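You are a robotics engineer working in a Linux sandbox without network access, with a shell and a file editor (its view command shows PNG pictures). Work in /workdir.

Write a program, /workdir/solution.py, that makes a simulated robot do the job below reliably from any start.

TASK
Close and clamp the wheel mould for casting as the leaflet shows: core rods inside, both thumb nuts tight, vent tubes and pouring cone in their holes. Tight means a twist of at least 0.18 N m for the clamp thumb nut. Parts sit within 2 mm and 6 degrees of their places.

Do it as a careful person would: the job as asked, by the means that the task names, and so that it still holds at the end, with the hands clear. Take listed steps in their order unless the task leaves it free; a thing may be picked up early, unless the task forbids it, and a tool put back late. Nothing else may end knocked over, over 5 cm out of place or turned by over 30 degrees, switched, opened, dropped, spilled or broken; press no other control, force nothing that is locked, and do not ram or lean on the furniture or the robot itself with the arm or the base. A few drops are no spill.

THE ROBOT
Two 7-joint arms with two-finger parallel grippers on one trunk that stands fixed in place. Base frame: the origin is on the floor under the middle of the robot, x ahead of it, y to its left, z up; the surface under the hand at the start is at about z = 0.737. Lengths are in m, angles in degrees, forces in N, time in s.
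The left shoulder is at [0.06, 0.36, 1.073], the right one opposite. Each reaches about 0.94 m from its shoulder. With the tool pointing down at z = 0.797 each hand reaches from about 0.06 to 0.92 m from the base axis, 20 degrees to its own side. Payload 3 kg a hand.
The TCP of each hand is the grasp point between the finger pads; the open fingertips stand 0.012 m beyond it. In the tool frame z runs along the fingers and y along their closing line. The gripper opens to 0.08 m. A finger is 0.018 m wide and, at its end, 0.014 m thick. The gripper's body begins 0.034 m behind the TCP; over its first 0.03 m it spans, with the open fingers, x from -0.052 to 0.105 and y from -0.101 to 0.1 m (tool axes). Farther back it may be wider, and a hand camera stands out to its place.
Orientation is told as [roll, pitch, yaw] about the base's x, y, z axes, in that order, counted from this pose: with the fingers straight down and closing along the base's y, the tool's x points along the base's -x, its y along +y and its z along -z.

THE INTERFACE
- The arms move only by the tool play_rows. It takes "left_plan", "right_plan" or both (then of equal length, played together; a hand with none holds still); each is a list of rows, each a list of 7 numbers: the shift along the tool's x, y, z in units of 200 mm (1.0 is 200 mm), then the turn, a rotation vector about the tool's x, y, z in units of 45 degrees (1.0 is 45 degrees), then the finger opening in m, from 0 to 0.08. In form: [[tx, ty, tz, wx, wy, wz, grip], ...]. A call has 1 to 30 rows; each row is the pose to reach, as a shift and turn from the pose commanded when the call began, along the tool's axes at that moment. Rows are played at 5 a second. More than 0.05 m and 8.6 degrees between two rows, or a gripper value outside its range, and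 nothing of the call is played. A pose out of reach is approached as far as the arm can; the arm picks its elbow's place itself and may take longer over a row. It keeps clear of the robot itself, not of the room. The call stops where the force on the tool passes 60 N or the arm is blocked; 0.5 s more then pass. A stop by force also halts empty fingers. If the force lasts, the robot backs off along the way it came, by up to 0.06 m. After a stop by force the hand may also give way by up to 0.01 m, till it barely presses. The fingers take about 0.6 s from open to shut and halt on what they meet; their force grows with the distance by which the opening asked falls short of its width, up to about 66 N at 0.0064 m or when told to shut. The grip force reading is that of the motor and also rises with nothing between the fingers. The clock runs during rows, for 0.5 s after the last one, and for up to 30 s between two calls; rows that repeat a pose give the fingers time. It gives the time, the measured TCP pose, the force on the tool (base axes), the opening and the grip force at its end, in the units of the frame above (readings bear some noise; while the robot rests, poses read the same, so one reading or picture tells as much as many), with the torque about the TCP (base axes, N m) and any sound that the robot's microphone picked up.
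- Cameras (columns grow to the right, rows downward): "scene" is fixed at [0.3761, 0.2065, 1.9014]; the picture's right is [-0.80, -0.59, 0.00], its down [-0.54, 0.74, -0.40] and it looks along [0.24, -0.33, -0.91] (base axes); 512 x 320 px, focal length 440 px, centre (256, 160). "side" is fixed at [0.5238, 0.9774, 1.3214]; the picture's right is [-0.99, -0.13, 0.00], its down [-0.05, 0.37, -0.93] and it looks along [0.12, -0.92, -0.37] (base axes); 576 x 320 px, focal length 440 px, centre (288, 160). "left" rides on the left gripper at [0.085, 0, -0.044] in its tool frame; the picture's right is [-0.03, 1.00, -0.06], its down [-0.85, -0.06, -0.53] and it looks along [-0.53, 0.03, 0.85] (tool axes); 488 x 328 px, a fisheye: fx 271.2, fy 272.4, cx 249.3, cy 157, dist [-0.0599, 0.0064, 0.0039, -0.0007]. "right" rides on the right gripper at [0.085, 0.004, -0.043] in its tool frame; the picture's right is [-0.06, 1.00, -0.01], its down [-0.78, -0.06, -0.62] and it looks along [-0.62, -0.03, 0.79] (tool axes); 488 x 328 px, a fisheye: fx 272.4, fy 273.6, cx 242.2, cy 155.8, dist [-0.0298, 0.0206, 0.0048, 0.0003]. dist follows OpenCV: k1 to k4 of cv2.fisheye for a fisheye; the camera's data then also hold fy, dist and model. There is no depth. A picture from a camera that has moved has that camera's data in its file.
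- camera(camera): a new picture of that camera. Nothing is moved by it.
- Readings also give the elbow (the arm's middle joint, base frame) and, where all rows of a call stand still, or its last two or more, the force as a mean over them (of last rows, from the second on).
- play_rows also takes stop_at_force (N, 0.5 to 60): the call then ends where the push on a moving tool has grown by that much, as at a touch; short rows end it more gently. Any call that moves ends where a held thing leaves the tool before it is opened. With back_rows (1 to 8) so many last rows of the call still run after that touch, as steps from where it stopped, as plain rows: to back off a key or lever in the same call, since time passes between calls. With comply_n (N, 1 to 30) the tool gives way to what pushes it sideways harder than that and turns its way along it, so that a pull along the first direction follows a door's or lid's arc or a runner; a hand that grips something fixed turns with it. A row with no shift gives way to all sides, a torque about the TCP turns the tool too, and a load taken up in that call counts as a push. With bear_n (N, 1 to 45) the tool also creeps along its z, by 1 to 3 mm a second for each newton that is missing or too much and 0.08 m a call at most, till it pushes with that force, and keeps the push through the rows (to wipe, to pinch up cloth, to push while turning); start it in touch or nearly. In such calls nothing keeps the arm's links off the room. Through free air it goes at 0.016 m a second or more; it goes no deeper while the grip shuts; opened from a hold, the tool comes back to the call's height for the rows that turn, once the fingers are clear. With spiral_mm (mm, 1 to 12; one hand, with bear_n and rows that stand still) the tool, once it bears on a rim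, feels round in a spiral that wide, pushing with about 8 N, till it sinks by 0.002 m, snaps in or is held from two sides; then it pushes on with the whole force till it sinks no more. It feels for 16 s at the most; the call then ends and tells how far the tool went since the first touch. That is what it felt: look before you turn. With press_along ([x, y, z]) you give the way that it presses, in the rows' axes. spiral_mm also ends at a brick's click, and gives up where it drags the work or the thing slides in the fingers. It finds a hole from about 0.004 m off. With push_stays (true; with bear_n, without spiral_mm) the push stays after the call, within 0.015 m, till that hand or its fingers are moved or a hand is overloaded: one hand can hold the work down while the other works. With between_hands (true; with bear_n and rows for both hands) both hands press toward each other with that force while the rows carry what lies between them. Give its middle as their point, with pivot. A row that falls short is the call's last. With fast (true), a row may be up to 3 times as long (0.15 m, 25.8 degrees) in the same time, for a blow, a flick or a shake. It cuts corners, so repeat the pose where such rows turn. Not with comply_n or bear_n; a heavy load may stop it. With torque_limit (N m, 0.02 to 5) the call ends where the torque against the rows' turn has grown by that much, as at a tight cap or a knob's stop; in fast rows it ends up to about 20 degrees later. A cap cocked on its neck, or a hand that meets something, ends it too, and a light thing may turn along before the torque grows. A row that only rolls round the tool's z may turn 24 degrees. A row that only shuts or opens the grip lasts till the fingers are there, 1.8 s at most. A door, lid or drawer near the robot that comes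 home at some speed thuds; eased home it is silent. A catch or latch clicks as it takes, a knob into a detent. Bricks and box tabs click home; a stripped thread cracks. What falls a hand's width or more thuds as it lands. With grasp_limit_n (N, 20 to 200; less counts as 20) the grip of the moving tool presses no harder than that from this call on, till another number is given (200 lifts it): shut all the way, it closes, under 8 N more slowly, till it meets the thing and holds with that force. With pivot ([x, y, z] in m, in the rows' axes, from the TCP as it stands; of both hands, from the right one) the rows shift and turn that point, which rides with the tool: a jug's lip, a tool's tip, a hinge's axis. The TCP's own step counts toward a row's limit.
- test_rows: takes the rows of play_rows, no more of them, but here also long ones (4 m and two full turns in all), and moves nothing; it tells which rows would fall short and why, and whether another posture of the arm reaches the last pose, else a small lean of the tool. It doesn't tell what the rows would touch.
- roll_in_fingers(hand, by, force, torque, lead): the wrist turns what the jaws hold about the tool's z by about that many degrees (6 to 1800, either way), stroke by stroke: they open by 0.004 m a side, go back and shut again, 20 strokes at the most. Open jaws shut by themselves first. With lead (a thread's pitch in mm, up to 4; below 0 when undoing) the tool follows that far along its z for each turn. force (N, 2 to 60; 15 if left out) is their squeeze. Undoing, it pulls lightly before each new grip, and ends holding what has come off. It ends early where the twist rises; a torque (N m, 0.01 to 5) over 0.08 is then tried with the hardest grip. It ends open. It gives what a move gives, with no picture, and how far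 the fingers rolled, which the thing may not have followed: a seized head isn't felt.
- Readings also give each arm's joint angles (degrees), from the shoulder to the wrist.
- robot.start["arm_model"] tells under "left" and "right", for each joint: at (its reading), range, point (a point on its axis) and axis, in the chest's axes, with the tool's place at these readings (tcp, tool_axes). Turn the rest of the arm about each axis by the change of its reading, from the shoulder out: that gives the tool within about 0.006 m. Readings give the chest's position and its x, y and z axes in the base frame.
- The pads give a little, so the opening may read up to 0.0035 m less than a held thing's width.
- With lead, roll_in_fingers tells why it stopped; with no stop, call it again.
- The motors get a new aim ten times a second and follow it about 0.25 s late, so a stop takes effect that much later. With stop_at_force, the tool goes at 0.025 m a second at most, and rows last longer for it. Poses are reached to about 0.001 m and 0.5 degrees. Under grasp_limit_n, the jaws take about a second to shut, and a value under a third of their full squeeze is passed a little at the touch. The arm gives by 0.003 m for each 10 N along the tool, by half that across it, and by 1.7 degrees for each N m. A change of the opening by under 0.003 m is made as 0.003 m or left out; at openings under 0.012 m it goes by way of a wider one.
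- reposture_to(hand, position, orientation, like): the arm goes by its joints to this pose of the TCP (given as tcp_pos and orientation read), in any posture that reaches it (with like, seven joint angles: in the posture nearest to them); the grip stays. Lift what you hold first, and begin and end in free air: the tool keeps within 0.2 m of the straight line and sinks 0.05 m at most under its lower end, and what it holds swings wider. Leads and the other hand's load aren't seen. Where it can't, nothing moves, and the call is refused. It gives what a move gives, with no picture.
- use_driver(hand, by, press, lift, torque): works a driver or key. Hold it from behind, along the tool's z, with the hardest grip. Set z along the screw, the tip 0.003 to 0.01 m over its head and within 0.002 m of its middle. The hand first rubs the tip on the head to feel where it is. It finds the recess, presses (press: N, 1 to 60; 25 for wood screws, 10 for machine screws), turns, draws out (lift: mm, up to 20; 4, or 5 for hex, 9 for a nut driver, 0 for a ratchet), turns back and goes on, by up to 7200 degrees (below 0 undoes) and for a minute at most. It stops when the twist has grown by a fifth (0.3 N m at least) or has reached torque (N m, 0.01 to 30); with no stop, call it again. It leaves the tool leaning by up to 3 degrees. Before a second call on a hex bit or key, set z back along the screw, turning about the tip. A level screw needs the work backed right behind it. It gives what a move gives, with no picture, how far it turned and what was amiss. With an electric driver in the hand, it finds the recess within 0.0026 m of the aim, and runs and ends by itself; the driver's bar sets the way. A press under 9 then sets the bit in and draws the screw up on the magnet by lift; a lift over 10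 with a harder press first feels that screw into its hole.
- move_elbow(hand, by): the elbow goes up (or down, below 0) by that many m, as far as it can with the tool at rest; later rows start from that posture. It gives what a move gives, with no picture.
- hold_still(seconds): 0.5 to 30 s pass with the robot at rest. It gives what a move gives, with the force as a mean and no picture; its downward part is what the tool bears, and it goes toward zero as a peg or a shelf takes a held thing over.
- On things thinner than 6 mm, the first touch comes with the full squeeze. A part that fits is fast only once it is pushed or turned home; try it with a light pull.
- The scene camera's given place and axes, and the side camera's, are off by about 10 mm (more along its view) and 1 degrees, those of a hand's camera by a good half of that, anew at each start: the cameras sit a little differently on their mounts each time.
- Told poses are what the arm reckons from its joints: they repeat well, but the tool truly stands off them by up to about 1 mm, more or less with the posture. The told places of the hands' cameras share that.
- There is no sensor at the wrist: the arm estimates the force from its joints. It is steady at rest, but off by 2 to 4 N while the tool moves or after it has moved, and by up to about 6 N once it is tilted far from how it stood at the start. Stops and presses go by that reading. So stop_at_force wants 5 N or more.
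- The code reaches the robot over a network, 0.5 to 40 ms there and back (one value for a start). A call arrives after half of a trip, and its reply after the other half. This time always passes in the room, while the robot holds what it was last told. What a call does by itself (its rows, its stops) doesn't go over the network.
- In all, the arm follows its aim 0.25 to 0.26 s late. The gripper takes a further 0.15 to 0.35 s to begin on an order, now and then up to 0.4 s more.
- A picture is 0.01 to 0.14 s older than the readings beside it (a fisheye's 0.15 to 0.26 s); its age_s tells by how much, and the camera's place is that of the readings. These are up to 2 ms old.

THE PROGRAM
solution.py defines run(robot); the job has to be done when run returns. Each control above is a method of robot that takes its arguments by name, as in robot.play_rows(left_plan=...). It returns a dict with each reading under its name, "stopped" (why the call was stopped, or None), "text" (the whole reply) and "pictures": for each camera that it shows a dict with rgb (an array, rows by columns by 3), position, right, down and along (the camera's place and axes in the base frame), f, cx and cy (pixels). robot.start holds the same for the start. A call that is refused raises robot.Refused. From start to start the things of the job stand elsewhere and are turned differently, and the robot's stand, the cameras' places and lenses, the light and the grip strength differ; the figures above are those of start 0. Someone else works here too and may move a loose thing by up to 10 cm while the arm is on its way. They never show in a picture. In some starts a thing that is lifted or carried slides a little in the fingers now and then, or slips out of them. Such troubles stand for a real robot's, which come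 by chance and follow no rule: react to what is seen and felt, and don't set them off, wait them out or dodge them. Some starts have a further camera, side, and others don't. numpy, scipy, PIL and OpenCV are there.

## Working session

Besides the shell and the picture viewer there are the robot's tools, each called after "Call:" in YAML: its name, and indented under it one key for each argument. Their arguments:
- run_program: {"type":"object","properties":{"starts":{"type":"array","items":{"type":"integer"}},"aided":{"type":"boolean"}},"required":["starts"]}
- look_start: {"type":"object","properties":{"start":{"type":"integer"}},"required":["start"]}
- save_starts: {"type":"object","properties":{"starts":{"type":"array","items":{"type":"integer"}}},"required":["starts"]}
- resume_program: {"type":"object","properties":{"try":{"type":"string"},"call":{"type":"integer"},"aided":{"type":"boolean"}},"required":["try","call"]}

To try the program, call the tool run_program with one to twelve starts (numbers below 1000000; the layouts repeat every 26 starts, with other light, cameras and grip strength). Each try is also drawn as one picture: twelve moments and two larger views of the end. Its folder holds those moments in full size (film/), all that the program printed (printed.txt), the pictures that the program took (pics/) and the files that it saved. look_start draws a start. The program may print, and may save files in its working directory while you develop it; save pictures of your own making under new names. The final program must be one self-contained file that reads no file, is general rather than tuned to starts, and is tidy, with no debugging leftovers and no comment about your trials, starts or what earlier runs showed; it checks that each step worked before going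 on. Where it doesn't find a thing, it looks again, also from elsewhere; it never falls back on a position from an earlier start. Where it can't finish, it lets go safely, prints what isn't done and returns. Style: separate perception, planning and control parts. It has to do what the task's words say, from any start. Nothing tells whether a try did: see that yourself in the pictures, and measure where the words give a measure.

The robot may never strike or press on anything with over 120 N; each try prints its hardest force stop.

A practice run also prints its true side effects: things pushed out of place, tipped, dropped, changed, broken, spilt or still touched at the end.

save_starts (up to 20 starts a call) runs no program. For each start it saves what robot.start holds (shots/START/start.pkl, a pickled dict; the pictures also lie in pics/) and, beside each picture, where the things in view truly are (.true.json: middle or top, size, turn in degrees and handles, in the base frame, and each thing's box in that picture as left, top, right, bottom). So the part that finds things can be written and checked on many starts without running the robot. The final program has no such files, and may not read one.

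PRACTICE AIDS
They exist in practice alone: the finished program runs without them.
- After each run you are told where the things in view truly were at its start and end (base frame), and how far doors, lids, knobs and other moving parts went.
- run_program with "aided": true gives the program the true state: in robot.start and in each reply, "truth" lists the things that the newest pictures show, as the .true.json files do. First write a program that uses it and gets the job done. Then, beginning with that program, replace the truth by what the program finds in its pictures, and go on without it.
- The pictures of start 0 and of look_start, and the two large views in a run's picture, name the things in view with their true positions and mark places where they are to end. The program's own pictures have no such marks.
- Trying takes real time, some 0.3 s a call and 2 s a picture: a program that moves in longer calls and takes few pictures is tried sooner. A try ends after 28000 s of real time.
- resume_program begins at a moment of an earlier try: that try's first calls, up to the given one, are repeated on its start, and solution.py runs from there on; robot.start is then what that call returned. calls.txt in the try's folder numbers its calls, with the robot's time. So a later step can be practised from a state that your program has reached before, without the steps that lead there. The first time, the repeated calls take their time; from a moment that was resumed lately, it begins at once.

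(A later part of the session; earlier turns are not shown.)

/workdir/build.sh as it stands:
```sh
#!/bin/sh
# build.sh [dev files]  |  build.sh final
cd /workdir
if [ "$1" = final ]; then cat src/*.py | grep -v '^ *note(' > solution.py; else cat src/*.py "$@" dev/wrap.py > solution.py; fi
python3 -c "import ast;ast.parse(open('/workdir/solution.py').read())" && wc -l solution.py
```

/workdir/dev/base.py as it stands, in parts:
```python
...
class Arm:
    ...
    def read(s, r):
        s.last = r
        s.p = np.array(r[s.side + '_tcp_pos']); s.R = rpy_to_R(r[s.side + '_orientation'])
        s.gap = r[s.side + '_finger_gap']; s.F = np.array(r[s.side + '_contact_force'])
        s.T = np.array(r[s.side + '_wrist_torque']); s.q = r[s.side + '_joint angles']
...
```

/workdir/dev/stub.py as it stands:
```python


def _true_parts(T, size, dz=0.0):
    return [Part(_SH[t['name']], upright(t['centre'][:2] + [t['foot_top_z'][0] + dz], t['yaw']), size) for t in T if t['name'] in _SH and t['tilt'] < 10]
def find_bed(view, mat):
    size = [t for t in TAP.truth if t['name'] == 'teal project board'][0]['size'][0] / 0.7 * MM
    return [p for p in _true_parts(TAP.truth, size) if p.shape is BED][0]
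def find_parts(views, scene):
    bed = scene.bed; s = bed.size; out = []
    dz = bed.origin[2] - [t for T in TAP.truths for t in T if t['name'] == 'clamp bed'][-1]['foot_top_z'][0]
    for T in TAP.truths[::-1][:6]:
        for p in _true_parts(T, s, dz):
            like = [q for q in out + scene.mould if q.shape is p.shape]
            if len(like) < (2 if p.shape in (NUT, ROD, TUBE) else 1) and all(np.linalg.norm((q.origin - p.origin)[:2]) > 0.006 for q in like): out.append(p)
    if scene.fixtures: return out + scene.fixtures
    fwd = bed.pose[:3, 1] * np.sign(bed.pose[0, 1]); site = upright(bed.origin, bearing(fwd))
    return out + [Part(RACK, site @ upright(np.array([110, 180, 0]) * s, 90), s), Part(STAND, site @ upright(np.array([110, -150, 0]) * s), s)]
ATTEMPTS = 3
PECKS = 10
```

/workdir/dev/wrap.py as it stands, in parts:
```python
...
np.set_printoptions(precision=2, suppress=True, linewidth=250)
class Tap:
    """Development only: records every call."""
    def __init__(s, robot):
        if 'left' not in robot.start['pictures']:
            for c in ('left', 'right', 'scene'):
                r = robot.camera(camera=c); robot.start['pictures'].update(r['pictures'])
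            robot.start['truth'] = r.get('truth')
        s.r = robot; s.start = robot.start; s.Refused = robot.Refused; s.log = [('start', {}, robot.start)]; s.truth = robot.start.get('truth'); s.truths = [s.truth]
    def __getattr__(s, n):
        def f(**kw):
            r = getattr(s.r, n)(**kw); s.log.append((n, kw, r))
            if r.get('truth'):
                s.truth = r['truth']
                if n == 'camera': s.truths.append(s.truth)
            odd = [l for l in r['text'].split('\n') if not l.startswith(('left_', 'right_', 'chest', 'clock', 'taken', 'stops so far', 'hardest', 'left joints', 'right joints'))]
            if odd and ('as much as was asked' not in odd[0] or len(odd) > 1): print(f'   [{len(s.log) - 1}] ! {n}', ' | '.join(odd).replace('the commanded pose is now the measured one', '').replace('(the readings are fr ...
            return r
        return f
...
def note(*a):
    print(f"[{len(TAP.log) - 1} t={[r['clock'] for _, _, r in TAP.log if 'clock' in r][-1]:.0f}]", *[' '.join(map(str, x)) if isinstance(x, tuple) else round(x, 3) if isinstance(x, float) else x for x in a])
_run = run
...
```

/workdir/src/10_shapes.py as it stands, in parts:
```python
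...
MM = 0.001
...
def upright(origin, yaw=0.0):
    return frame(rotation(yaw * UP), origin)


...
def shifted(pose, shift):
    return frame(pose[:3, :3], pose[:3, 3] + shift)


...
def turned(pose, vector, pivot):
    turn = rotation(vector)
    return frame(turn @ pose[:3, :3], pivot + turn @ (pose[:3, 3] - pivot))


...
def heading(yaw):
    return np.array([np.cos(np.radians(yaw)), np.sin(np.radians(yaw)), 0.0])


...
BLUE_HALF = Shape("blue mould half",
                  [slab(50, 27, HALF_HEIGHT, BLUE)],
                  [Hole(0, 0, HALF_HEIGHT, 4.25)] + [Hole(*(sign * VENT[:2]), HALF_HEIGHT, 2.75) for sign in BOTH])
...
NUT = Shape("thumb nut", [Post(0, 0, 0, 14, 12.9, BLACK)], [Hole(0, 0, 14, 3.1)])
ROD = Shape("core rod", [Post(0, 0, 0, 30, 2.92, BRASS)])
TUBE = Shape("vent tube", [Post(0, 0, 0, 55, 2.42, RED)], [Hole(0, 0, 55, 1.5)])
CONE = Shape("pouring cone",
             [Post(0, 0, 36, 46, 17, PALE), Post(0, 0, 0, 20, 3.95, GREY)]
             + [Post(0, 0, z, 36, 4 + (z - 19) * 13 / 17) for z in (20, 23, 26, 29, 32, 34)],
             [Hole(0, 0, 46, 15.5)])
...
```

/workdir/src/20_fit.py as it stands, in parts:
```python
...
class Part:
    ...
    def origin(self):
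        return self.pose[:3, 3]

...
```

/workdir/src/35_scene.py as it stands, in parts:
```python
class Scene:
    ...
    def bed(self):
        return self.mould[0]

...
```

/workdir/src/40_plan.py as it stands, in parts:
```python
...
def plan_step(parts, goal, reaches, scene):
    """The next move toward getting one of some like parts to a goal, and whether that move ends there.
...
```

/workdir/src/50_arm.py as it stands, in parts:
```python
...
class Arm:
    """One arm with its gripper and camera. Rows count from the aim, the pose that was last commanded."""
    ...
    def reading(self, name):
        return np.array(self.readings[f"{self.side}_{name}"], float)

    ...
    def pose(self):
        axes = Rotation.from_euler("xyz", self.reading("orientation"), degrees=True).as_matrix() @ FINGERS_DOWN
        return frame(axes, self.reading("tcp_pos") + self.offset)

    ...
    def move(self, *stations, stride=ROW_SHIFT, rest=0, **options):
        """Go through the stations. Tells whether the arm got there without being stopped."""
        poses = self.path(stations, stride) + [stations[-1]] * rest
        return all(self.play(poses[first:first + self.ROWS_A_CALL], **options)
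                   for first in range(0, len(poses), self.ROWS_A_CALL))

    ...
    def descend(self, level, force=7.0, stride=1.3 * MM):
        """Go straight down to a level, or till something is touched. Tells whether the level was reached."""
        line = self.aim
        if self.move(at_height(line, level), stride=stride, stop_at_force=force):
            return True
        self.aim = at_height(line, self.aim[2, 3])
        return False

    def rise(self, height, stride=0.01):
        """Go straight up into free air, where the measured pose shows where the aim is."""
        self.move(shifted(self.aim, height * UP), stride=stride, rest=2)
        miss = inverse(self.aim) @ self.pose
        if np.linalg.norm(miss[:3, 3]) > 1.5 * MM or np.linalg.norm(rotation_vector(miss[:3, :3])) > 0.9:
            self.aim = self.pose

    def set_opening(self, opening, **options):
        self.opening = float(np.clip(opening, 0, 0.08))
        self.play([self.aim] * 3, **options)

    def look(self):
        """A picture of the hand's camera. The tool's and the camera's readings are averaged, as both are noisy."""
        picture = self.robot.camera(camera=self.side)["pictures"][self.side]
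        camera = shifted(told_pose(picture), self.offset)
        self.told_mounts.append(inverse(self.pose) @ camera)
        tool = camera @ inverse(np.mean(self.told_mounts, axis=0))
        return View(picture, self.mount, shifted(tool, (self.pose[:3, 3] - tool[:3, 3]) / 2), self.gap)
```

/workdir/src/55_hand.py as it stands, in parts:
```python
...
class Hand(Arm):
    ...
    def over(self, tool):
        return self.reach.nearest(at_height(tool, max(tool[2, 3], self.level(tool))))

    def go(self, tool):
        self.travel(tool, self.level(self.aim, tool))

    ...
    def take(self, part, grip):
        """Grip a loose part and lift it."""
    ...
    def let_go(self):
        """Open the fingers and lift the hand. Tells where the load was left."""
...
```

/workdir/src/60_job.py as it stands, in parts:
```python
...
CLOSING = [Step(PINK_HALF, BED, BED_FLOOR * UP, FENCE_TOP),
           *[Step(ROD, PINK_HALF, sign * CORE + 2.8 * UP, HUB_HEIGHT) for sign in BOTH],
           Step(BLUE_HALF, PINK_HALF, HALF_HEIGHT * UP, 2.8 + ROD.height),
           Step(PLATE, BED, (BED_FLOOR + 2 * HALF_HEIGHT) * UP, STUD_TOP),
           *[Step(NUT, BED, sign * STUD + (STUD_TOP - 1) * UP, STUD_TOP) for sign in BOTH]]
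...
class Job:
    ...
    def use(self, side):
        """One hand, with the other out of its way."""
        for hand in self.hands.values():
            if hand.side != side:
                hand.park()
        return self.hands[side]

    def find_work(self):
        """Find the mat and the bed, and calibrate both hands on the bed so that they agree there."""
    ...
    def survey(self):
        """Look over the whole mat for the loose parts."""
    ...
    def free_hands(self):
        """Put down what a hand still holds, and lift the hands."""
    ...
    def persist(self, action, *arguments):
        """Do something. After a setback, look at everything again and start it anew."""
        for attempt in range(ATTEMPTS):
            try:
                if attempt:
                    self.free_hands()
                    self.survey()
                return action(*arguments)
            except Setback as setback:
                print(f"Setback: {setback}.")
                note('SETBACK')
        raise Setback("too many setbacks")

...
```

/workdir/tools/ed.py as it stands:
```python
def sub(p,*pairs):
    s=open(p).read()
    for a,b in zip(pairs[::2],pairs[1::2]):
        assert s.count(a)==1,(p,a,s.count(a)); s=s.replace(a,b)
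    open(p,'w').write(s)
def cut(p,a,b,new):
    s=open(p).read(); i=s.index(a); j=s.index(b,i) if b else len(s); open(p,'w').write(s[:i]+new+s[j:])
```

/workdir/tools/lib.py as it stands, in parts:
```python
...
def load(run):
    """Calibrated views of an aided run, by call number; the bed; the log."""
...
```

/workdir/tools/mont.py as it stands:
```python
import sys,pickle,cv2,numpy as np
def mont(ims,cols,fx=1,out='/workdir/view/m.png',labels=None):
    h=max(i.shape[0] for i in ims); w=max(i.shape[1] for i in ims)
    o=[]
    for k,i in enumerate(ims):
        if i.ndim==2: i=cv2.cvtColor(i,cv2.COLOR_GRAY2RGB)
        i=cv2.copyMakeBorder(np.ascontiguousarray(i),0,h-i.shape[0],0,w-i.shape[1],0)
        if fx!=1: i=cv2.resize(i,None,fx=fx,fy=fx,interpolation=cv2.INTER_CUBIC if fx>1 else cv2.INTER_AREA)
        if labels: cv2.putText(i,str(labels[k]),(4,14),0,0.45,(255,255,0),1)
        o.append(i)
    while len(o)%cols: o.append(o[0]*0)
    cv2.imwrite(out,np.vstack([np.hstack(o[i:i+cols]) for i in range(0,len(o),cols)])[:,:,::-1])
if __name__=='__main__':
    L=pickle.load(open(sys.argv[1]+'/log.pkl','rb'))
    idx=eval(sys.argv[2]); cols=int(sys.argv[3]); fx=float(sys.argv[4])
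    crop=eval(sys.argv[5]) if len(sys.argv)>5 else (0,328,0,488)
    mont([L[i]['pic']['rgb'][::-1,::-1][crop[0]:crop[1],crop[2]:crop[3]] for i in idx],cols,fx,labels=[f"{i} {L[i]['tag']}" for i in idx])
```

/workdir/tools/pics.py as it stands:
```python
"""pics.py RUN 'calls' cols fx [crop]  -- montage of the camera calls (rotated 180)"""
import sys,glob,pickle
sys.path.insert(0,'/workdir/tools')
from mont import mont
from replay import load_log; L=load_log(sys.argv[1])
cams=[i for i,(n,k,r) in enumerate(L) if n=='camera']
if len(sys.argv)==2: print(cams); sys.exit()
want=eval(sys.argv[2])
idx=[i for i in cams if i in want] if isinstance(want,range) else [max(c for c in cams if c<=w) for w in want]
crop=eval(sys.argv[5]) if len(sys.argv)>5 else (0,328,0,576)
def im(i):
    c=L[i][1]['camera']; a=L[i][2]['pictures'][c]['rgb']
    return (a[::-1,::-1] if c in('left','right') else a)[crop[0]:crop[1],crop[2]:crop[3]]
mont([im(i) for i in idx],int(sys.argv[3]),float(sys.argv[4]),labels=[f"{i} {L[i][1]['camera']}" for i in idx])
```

```bash
cd /workdir; for s in 4 2 8; do grep -e ' tight' -e 'nut over' -e ' ! ' -e Setback runs/021_start$s/printed.txt | cut -c1-130 | sed 's/ t=[0-9]*//; s/   */ /g' | awk -v s=$s 's==4 || /nut over|!|Setb/'; echo; done; python3 tools/slides.py 21_4 21_6 21_2 21_8; python3 - <<'E'
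import pickle,numpy as np
L=pickle.load(open('runs/021_start6/log.pkl','rb'))
for i in (166,167,195,196,225,226): r=L[i][2]; print(i,r['left_tcp_pos'],r['left_orientation'],r['left_contact_force'],r['left_wrist_torque'],r['left_finger_gap'],L[i][1]['left_plan'][-1][6])
E
grep -h -c ' peck' runs/021*/printed.txt
```

```text
[233] nut over plate 0.95 3.21 e0.3,0.4,-0.0 [0.804, 0.818] [0.793, 0.801]
[266] nut over plate 0.97 0.82 e0.3,0.1,0.5 [0.801, 0.815] [0.793, 0.801]
[333] nut over plate 0.94 3.65 e-0.3,0.3,0.6 [0.804, 0.818] [0.793, 0.801]
[370] nut over plate 0.94 0.95 e0.2,1.3,0.7 [0.801, 0.815] [0.793, 0.801]
[378] ===== tighten right e-0.7,-1.5,-0.1 46.6
[385] tight [0.03] [-0.05 -0.12 -0.08] 53.2 22.0 [0.801, 0.815] -84.0
[391] tight [-0.01 -0.12] [-0.13 -0.21 -0.09] 53.1 -38.0 [0.801, 0.815] -84.0
[397] tight [-0.13 -0.09] [-0.01 -0.02 0.02] 53.3 -98.0 [0.801, 0.815] -84.0
[403] tight [ 0.04 -0.08] [0.28 0.27 0.16] 52.1 -157.0 [0.801, 0.814] -84.0
[409] tight [0.04 0.04] [0.28 0.05 0.3 ] 52.9 146.0 [0.801, 0.814] -84.0
[424] ===== tighten left e0.0,2.1,-0.7 46.6
[431] tight [0.19] [0.07 0.03 0.33] 53.2 -5.0 [0.801, 0.815] -84.0
[437] tight [0.06 0.06] [0.53 0.26 0.47] 53.0 -63.0 [0.801, 0.814] -85.0
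[442] tight [-0.04 0.1 ] [0.47 0.41 0.53] 52.7 -77.0 [0.801, 0.814] -85.0
[457] ===== tighten right e-0.1,-1.6,-0.6 46.6
[464] tight [0.07] [ 0.34 -0.06 0.57] 52.8 112.0 [0.801, 0.814] -85.0
[468] tight [-0.09 -0.18] [-0.06 0.57 0.48] 53.0 98.0 [0.801, 0.814] -85.0

 [197] ! play_rows stopped in row 7 (left hand): the held thing left the tool; 
Setback: the pressure plate slipped out of the fingers.
[296] nut over plate 0.76 3.23 e0.0,-0.7,-0.2 [0.803, 0.816] [0.793, 0.8]
[329] nut over plate 0.75 0.89 e-0.2,-0.7,-0.5 [0.801, 0.814] [0.793, 0.8]
[379] nut over plate 0.94 3.08 e-0.3,0.4,0.6 [0.803, 0.816] [0.793, 0.8]
[408] nut over plate 0.98 0.93 e-0.1,0.4,0.4 [0.801, 0.814] [0.793, 0.8]

[247] nut over plate 0.92 4.76 e-0.4,-0.1,1.2 [0.802, 0.816] [0.79, 0.798]
[292] nut over plate 0.97 1.02 e-0.2,-0.1,1.3 [0.798, 0.812] [0.79, 0.798]
[359] nut over plate 0.97 5.42 e-0.7,1.0,1.0 [0.802, 0.816] [0.79, 0.798]
[408] nut over plate 0.98 1.0 e-1.1,0.7,0.5 [0.798, 0.811] [0.79, 0.798]

--- 21_4
441 (+17) right clamp thumb nut by [-0.7 -0.1 -1.8] tilt 0 yaw 147.0 z [0.801, 0.814] gap 0.0466 None
442 (+2) left clamp thumb nut by [-1.9  0.5 -0.3] tilt 0 yaw -77.0 z [0.801, 0.814] gap 0.0238 None
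--- 21_6
62 (+2) left pink mould half by [-0.2 -0.3  4. ] tilt 0 yaw 94.0 z [0.778, 0.799] gap 0.0519 None
--- 21_2
197 (+1) left pressure plate by [-0.7  0.2 20.6] tilt 0 yaw 94.0 z [0.75, 0.757] gap 0.0317 stopped in row 7 (left hand): the held thing left the tool; the commanded pose is now the measured one
198 (+2) left pressure plate by [ -2.2 109.8  51.2] tilt 0 yaw 94.0 z [0.75, 0.757] gap 0.0 None
357 (+1) right clamp thumb nut by [-1.4 -2.  -0.2] tilt 0 yaw -115.0 z [0.804, 0.818] gap 0.023 None
365 (+1) right clamp thumb nut by [-0.9 -2.   0.8] tilt 0 yaw -115.0 z [0.803, 0.817] gap 0.023 None
--- 21_8
226 (+1) right clamp thumb nut by [-2.5 -0.2  0.2] tilt 0 yaw -166.0 z [0.804, 0.817] gap 0.0245 None
234 (+1) right clamp thumb nut by [-2.5 -1.3 -0.7] tilt 0 yaw -165.0 z [0.803, 0.816] gap 0.0245 None
238 (+1) right clamp thumb nut by [-0.4 -2.2  0.5] tilt 0 yaw 79.0 z [0.802, 0.816] gap 0.0245 None
253 (+1) right clamp thumb nut by [-1.8 -0.4 -0.4] tilt 0 yaw -100.0 z [0.802, 0.816] gap 0.0241 None
257 (+1) right clamp thumb nut by [-1.9 -1.4  0.5] tilt 0 yaw 80.0 z [0.801, 0.815] gap 0.0241 None
261 (+1) right clamp thumb nut by [-1.8 -0.4 -1.2] tilt 0 yaw -99.0 z [0.801, 0.815] gap 0.0241 None
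277 (+1) right clamp thumb nut by [-2.6 -1.  -1. ] tilt 0 yaw -94.0 z [0.799, 0.813] gap 0.0238 None
166 [0.6801, 0.0042, 0.7823] [0.1, 0.0, -83.9] [-1.4, -2.2, 3.4] [0.17, -0.25, 0.01] 0.0529 0.05119364670400005
167 [0.6802, 0.0047, 0.7737] [0.0, 0.0, -84.0] [-2.9, -2.0, 4.0] [0.08, -0.37, -0.06] 0.0501 0.05119364670400005
195 [0.6802, 0.0045, 0.7817] [0.0, -0.1, -84.1] [-2.3, -3.3, 2.0] [0.32, -0.3, 0.03] 0.0529 0.05119364670400005
196 [0.6805, 0.0043, 0.7739] [-0.2, 0.0, -84.1] [-0.3, -3.6, 2.7] [0.38, -0.15, 0.05] 0.0499 0.05119364670400005
225 [0.6803, 0.0044, 0.7812] [0.1, 0.2, -84.1] [-0.6, -1.5, 1.7] [0.11, -0.1, -0.17] 0.0529 0.05119364670400005
226 [0.6804, 0.0043, 0.7734] [0.1, 0.1, -84.1] [-2.4, -4.4, 2.7] [0.32, -0.32, 0.17] 0.0499 0.05119364670400005
12
14
4
10
```

```bash
cd /workdir && python3 - <<'E'
exec(open('tools/ed.py').read())
sub('dev/wrap.py',"if isinstance(x, float) else x for x in a])","if isinstance(x, float) else x for x in a], file=_NOTES, flush=True)",
"class Tap:","_NOTES = open('notes.txt', 'w')\nclass Tap:",
"[:330])","[:330], file=_NOTES, flush=True)")
sub('src/60_job.py',"note('SETBACK')","note('SETBACK', setback)")
E
cat > dev/ex10.py <<'E'


def run(robot):
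    rd = dict(robot.start); L = Arm(robot, 'left', rd); L.opening = 0.0499
    L.look()
    for dx in (0, 0.0008, 0.0008):
        L.move(shifted(L.aim, [dx, 0, 0.006]), rest=3)
        for f in (7, 12):
            ok = L.descend(0.7658, f); print(dx, f, ok, L.pose[:3, 3] / MM, L.gap, L.reading('contact_force'), L.reading('wrist_torque'), [(t['centre'], t['yaw']) for t in TAP.truth if t['name'] in ('clamp bed', 'pressure plate')])
        L.look()
    L.rise(0.08)
    for o in (0.08, 0.06, 0.06, 0.05, 0.05, 0.03, 0.03, 0.04, 0.04, 0.0, 0.0165, 0.0165, 0.0, 0.0105, 0.0105, 0.0, 0.008, 0.008, 0.08, 0.0105, 0.0105, 0.08, 0.0512, 0.0512, 0.0512):
        L.set_opening(o); print(o, L.gap, end=' | ')
E
./build.sh dev/ex10.py
```

```text
1359 solution.py
```

Call:
resume_program:
  try: "021_start6"
  call: 167
  aided: true

```text
start 6: the program ran to its end; ended at 345 s after 42 calls; force stops 0; side effects: none; picture: runs/022_start6/film.png
truly, at the start (base frame, m): pink mould half middle [0.574, 0.235, 0.763], turned -125.0 degrees; blue mould half middle [0.611, -0.143, 0.761], turned -61.0 degrees; pressure plate middle [0.68, 0.005, 0.756], turned -84.0 degrees; brass core rod middle [0.691, 0.264, 0.769], turned -172.0 degrees; vent tube middle [0.696, 0.175, 0.781], turned -94.0 degrees; brass core rod middle [0.673, 0.208, 0.767], turned -154.0 degrees; vent tube middle [0.699, 0.13, 0.781], turned 61.0 degrees; pouring cone middle [0.663, 0.145, 0.775], turned 98.0 degrees; clamp thumb nut middle [0.765, -0.183, 0.759], turned -110.0 degrees; clamp thumb nut middle [0.595, -0.308, 0.759], turned -63.0 degrees; clamp bed middle [0.598, 0.01, 0.782], turned -86.0 degrees; teal project board middle [0.642, 0.012, 0.755], turned -86.0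 degrees
truly, at the end (base frame, m): pink mould half middle [0.598, 0.009, 0.772], turned 94.0 degrees; blue mould half middle [0.598, 0.009, 0.788], turned -86.0 degrees; pressure plate middle [0.681, 0.005, 0.756], turned -84.0 degrees; vent tube middle [0.696, 0.175, 0.781], turned -94.0 degrees; vent tube middle [0.699, 0.13, 0.781], turned 61.0 degrees; pouring cone middle [0.663, 0.145, 0.775], turned 98.0 degrees; clamp thumb nut middle [0.765, -0.183, 0.759], turned -110.0 degrees; clamp thumb nut middle [0.595, -0.308, 0.759], turned -63.0 degrees; teal project board middle [0.642, 0.012, 0.755], turned -86.0 degrees; clamp bed middle [0.598, 0.01, 0.782], turned -86.0 degrees; mould leaflet middle [0.915, 0.047, 0.876], turned -88.0 degrees
0 7 True [680.1   4.2 766.5] 0.0501 [-0.8 -3.   4.3] [ 0.31 -0.14 -0.12] [([0.68, 0.005, 0.756], -84.0), ([0.598, 0.01, 0.782], -86.0)]
0 12 True [680.1   4.1 766.6] 0.0501 [-0.8 -3.   4.3] [ 0.3  -0.15 -0.13] [([0.68, 0.005, 0.756], -84.0), ([0.598, 0.01, 0.782], -86.0)]
0.0008 7 True [681.3   4.3 765.9] 0.0501 [-1.5 -4.4  3.3] [ 0.44 -0.27 -0.05] [([0.68, 0.005, 0.756], -84.0), ([0.598, 0.01, 0.782], -86.0)]
0.0008 12 True [681.3   4.4 765.9] 0.0501 [-1.5 -4.4  3.3] [ 0.43 -0.28 -0.04] [([0.68, 0.005, 0.756], -84.0), ([0.598, 0.01, 0.782], -86.0)]
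0.0008 7 True [682.4   4.4 766. ] 0.0501 [ 0.5 -1.4  2. ] [ 0.17 -0.02 -0.17] [([0.681, 0.005, 0.756], -84.0), ([0.598, 0.01, 0.782], -86.0)]
0.0008 12 True [682.4   4.5 766.1] 0.0501 [ 0.5 -1.5  2. ] [ 0.18 -0.01 -0.16] [([0.681, 0.005, 0.756], -84.0), ([0.598, 0.01, 0.782], -86.0)]
0.08 0.08 | 0.06 0.0589 | 0.06 0.0589 | 0.05 0.0499 | 0.05 0.0499 | 0.03 0.029 | 0.03 0.029 | 0.04 0.04 | 0.04 0.04 | 0.0 0.0 | 0.0165 0.0161 | 0.0165 0.0161 | 0.0 0.0 | 0.0105 0.01 | 0.0105 0.01 | 0.0 0.0 | 0.008 0.0079 | 0.008 0.0079 | 0.08 0.08 | 0.0105 0.01 | 0.0105 0.01 | 0.08 0.08 | 0.0512 0.0529 | 0.0512 0.0529 | 0.0512 0.0529 | cpu 0
```

```bash
cd /workdir && python3 tools/pics.py 22 '[4,8,12,16]' 2 1.3
```

```text
(no output)
```

View /workdir/view/m.png

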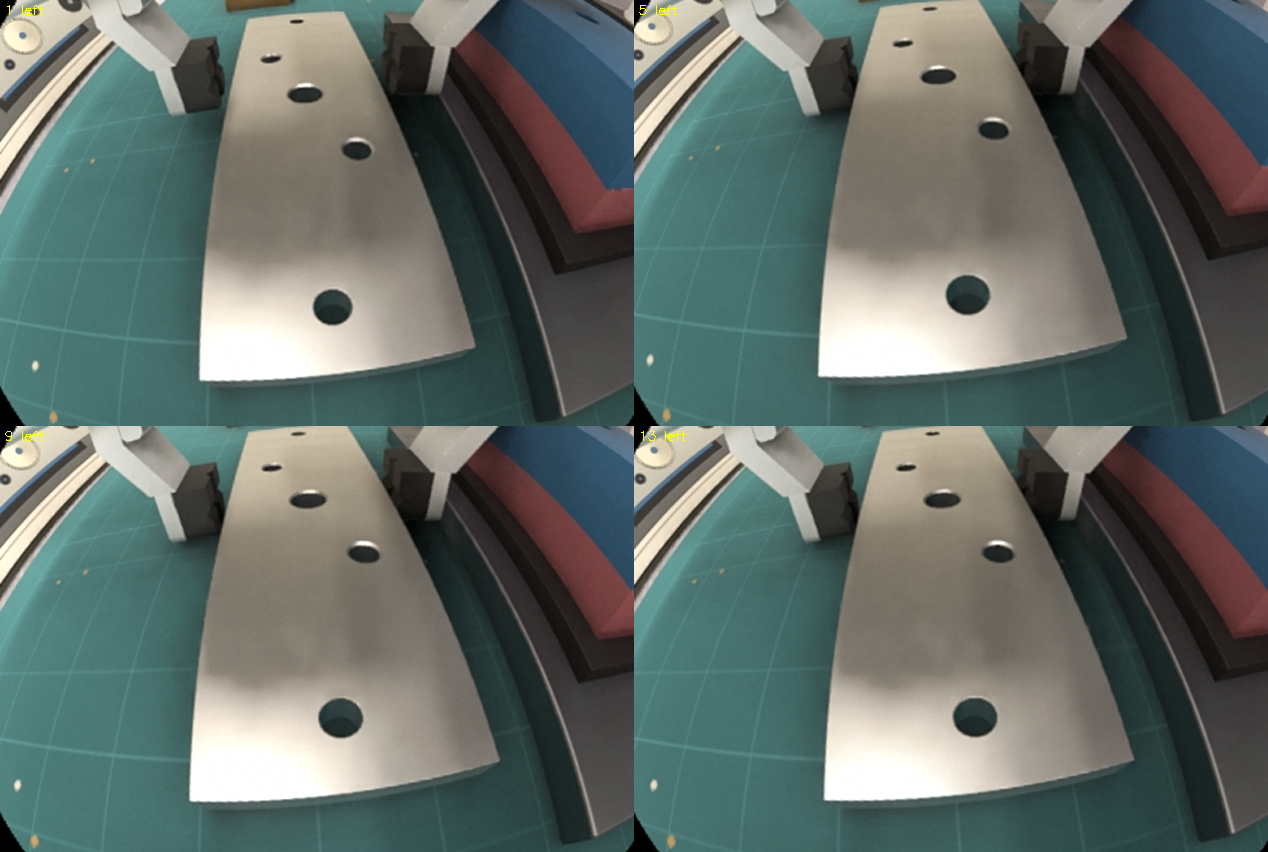

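```bash
cd /workdir && cat > dev/ex11.py <<'E'


def run(robot):
    job = Job(robot); sc = job.scene; job.find_work(); job.survey(); job.persist(job.fit_part, CLOSING[0])
    rng = np.random.default_rng(int(sc.bed.origin[1] * 1e4) % 1000)
    for shape, share in ((TUBE, 0), (ROD, 1), (TUBE, rng.uniform(.3, .8)), (ROD, rng.uniform(0, .5)), (CONE, rng.uniform(0, .6)), (NUT, .9), (BLUE_HALF, rng.uniform(.2, .5))):
        try:
            goal = sc.bed.pose @ upright(np.array([24, 0, 62 if shape is BLUE_HALF else 40]) * sc.bed.size)
            plan, _ = plan_step([p for p in sc.loose if p.shape is shape], goal, job.reaches, sc)
            hand = job.use(plan.side); plan.part.pose = plan.start; hand.take(plan.part, plan.grip)
            if share:
                end = hand.over(shifted(hand.aim, share * ((plan.goal @ plan.grip.hold) - hand.aim)[:3, 3])); hand.go(end)
            if shape in (TUBE, ROD, CONE): hand.move(turned(hand.aim, 7 * heading(rng.uniform(0, 360)), hand.aim[:3, 3]), rest=1)
            hand.let_go()
        except Setback as e:
            print(e); hand.load = None; job.free_hands()
    job.survey(); print('end', len(TAP.log) - 1)
E
./build.sh dev/stub.py dev/ex11.py
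```

```text
1382 solution.py
```

Call:
run_program:
  starts: [5,9,14,19]
  aided: true

```text
start 5: the program ran to its end; ended at 339 s after 211 calls; force stops 0; side effects: none; picture: runs/023_start5/film.png
truly, at the start (base frame, m): pink mould half middle [0.628, 0.182, 0.763], turned -100.0 degrees; blue mould half middle [0.666, -0.218, 0.761], turned 16.0 degrees; pressure plate middle [0.785, -0.068, 0.757], turned 104.0 degrees; brass core rod middle [0.747, 0.175, 0.767], turned 57.0 degrees; vent tube middle [0.754, 0.093, 0.779], turned 60.0 degrees; brass core rod middle [0.775, 0.128, 0.769], turned -71.0 degrees; vent tube middle [0.776, 0.044, 0.78], turned 9.0 degrees; pouring cone middle [0.811, -0.169, 0.774], turned -2.0 degrees; clamp thumb nut middle [0.762, -0.249, 0.759], turned 50.0 degrees; clamp thumb nut middle [0.83, -0.304, 0.759], turned -79.0 degrees; clamp bed middle [0.675, -0.064, 0.781], turned -89.0 degrees; teal project board middle [0.717, -0.064, 0.756], turned -89.0 degrees
truly, at the end (base frame, m): pink mould half middle [0.675, -0.065, 0.772], turned -89.0 degrees; blue mould half middle [0.669, -0.176, 0.766], turned 16.0 degrees; pressure plate middle [0.785, -0.068, 0.757], turned 104.0 degrees; brass core rod middle [0.662, -0.099, 0.781], turned -124.0 degrees; vent tube middle [0.765, 0.079, 0.766], turned -100.0 degrees; brass core rod middle [0.729, 0.071, 0.756], turned -142.0 degrees; vent tube middle [0.733, -0.042, 0.755], turned 46.0 degrees; pouring cone middle [0.743, -0.143, 0.764], turned -26.0 degrees; clamp thumb nut middle [0.683, -0.104, 0.787], turned 50.0 degrees; clamp thumb nut middle [0.83, -0.304, 0.759], turned -79.0 degrees; clamp bed middle [0.675, -0.065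, 0.781], turned -89.0 degrees; teal project board middle [0.717, -0.064, 0.756], turned -89.0 degrees; mould leaflet middle [0.995, -0.023, 0.877], turned -89.0 degrees
end 211
cpu 6

start 9: the program ran to its end; ended at 326 s after 199 calls; force stops 0; side effects: none; picture: runs/023_start9/film.png
truly, at the start (base frame, m): pink mould half middle [0.659, 0.113, 0.766], turned 102.0 degrees; blue mould half middle [0.614, -0.202, 0.764], turned -81.0 degrees; pressure plate middle [0.777, -0.073, 0.759], turned 85.0 degrees; brass core rod middle [0.818, 0.156, 0.772], turned -8.0 degrees; vent tube middle [0.8, 0.072, 0.784], turned -45.0 degrees; brass core rod middle [0.794, 0.126, 0.77], turned 105.0 degrees; vent tube middle [0.791, 0.03, 0.784], turned 84.0 degrees; pouring cone middle [0.8, -0.187, 0.777], turned 172.0 degrees; clamp thumb nut middle [0.716, -0.278, 0.762], turned 9.0 degrees; clamp thumb nut middle [0.641, -0.318, 0.762], turned 58.0 degrees; clamp bed middle [0.665, -0.054, 0.784], turned -102.0 degrees; teal project board middle [0.707, -0.063, 0.759], turned -102.0 degrees
truly, at the end (base frame, m): pink mould half middle [0.666, -0.055, 0.775], turned 78.0 degrees; blue mould half middle [0.634, -0.148, 0.778], turned -69.0 degrees; pressure plate middle [0.777, -0.073, 0.759], turned 85.0 degrees; brass core rod middle [0.67, -0.086, 0.783], turned -168.0 degrees; vent tube middle [0.8, 0.075, 0.784], turned -88.0 degrees; brass core rod middle [0.768, 0.082, 0.77], turned 104.0 degrees; vent tube middle [0.742, -0.016, 0.762], turned 113.0 degrees; pouring cone middle [0.778, -0.216, 0.766], turned 119.0 degrees; clamp thumb nut middle [0.716, -0.278, 0.762], turned 9.0 degrees; clamp thumb nut middle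 [0.732, -0.137, 0.768], turned 176.0 degrees; clamp bed middle [0.665, -0.054, 0.784], turned -102.0 degrees; teal project board middle [0.707, -0.063, 0.759], turned -102.0 degrees; mould leaflet middle [0.974, -0.146, 0.88], turned -101.0 degrees
end 199
cpu 6

start 14: the program ran to its end; ended at 349 s after 209 calls; force stops 0; side effects: none; picture: runs/023_start14/film.png
truly, at the start (base frame, m): pink mould half middle [0.667, -0.144, 0.753], turned 75.0 degrees; blue mould half middle [0.677, 0.253, 0.751], turned 95.0 degrees; pressure plate middle [0.772, 0.018, 0.746], turned 87.0 degrees; brass core rod middle [0.779, 0.259, 0.757], turned 153.0 degrees; vent tube middle [0.791, 0.16, 0.771], turned -14.0 degrees; brass core rod middle [0.768, 0.195, 0.757], turned 151.0 degrees; vent tube middle [0.789, 0.117, 0.771], turned 99.0 degrees; pouring cone middle [0.848, -0.174, 0.765], turned -88.0 degrees; clamp thumb nut middle [0.746, -0.111, 0.749], turned 103.0 degrees; clamp thumb nut middle [0.774, -0.324, 0.749], turned 172.0 degrees; clamp bed middle [0.677, 0.011, 0.772], turned -93.0 degrees; teal project board middle [0.721, 0.009, 0.746], turned -93.0 degrees
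truly, at the end (base frame, m): pink mould half middle [0.678, 0.012, 0.763], turned 87.0 degrees; blue mould half middle [0.65, 0.194, 0.751], turned 94.0 degrees; pressure plate middle [0.772, 0.018, 0.746], turned 87.0 degrees; brass core rod middle [0.75, 0.182, 0.757], turned 152.0 degrees; vent tube middle [0.837, 0.139, 0.745], turned 8.0 degrees; brass core rod middle [0.674, -0.001, 0.77], turned 166.0 degrees; vent tube middle [0.697, -0.009, 0.772], turned 127.0 degrees; pouring cone middle [0.861, -0.185, 0.749], turned -124.0 degrees; clamp thumb nut middle [0.745, -0.111, 0.749], turned 103.0 degrees; clamp thumb nut middle [0.686, -0.044, 0.777], turned 173.0 degrees; clamp bed middle [0.677, 0.011, 0.772], turned -93.0 degrees; teal project board middle [0.721, 0.009, 0.746], turned -93.0 degrees; mould leaflet middle [0.991, -0.046, 0.867], turned -91.0 degrees
end 209
cpu 6

start 19: the program ran to its end; ended at 366 s after 226 calls; force stops 0; side effects: none; picture: runs/023_start19/film.png
truly, at the start (base frame, m): pink mould half middle [0.621, 0.199, 0.764], turned 174.0 degrees; blue mould half middle [0.603, -0.233, 0.762], turned -179.0 degrees; pressure plate middle [0.727, -0.064, 0.757], turned 89.0 degrees; brass core rod middle [0.782, 0.185, 0.77], turned -161.0 degrees; vent tube middle [0.755, 0.124, 0.78], turned -150.0 degrees; brass core rod middle [0.775, 0.142, 0.77], turned -21.0 degrees; vent tube middle [0.77, 0.032, 0.78], turned 14.0 degrees; pouring cone middle [0.798, -0.15, 0.775], turned -72.0 degrees; clamp thumb nut middle [0.663, -0.289, 0.76], turned 169.0 degrees; clamp thumb nut middle [0.745, -0.289, 0.76], turned -68.0 degrees; clamp bed middle [0.643, -0.038, 0.782], turned -98.0 degrees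; teal project board middle [0.686, -0.044, 0.757], turned -98.0 degrees
truly, at the end (base frame, m): pink mould half middle [0.643, -0.037, 0.773], turned 82.0 degrees; blue mould half middle [0.62, -0.156, 0.77], turned 177.0 degrees; pressure plate middle [0.727, -0.064, 0.757], turned 89.0 degrees; brass core rod middle [0.636, -0.073, 0.782], turned -56.0 degrees; vent tube middle [0.764, 0.121, 0.767], turned -102.0 degrees; brass core rod middle [0.713, 0.055, 0.768], turned -20.0 degrees; vent tube middle [0.765, 0.028, 0.78], turned 4.0 degrees; pouring cone middle [0.693, -0.11, 0.764], turned -148.0 degrees; clamp thumb nut middle [0.663, -0.289, 0.76], turned 169.0 degrees; clamp thumb nut middle [0.66, -0.141, 0.761], turned 59.0 degrees; clamp bed middle [0.643, -0.037, 0.782], turned -98.0 degrees; teal project board middle [0.686, -0.044, 0.757], turned -98.0 degrees; mould leaflet middle [0.948, -0.081, 0.877], turned -98.0 degrees
Setback: the pink mould half is not where it was.
the left arm was stopped on its way
end 226
cpu 7
```

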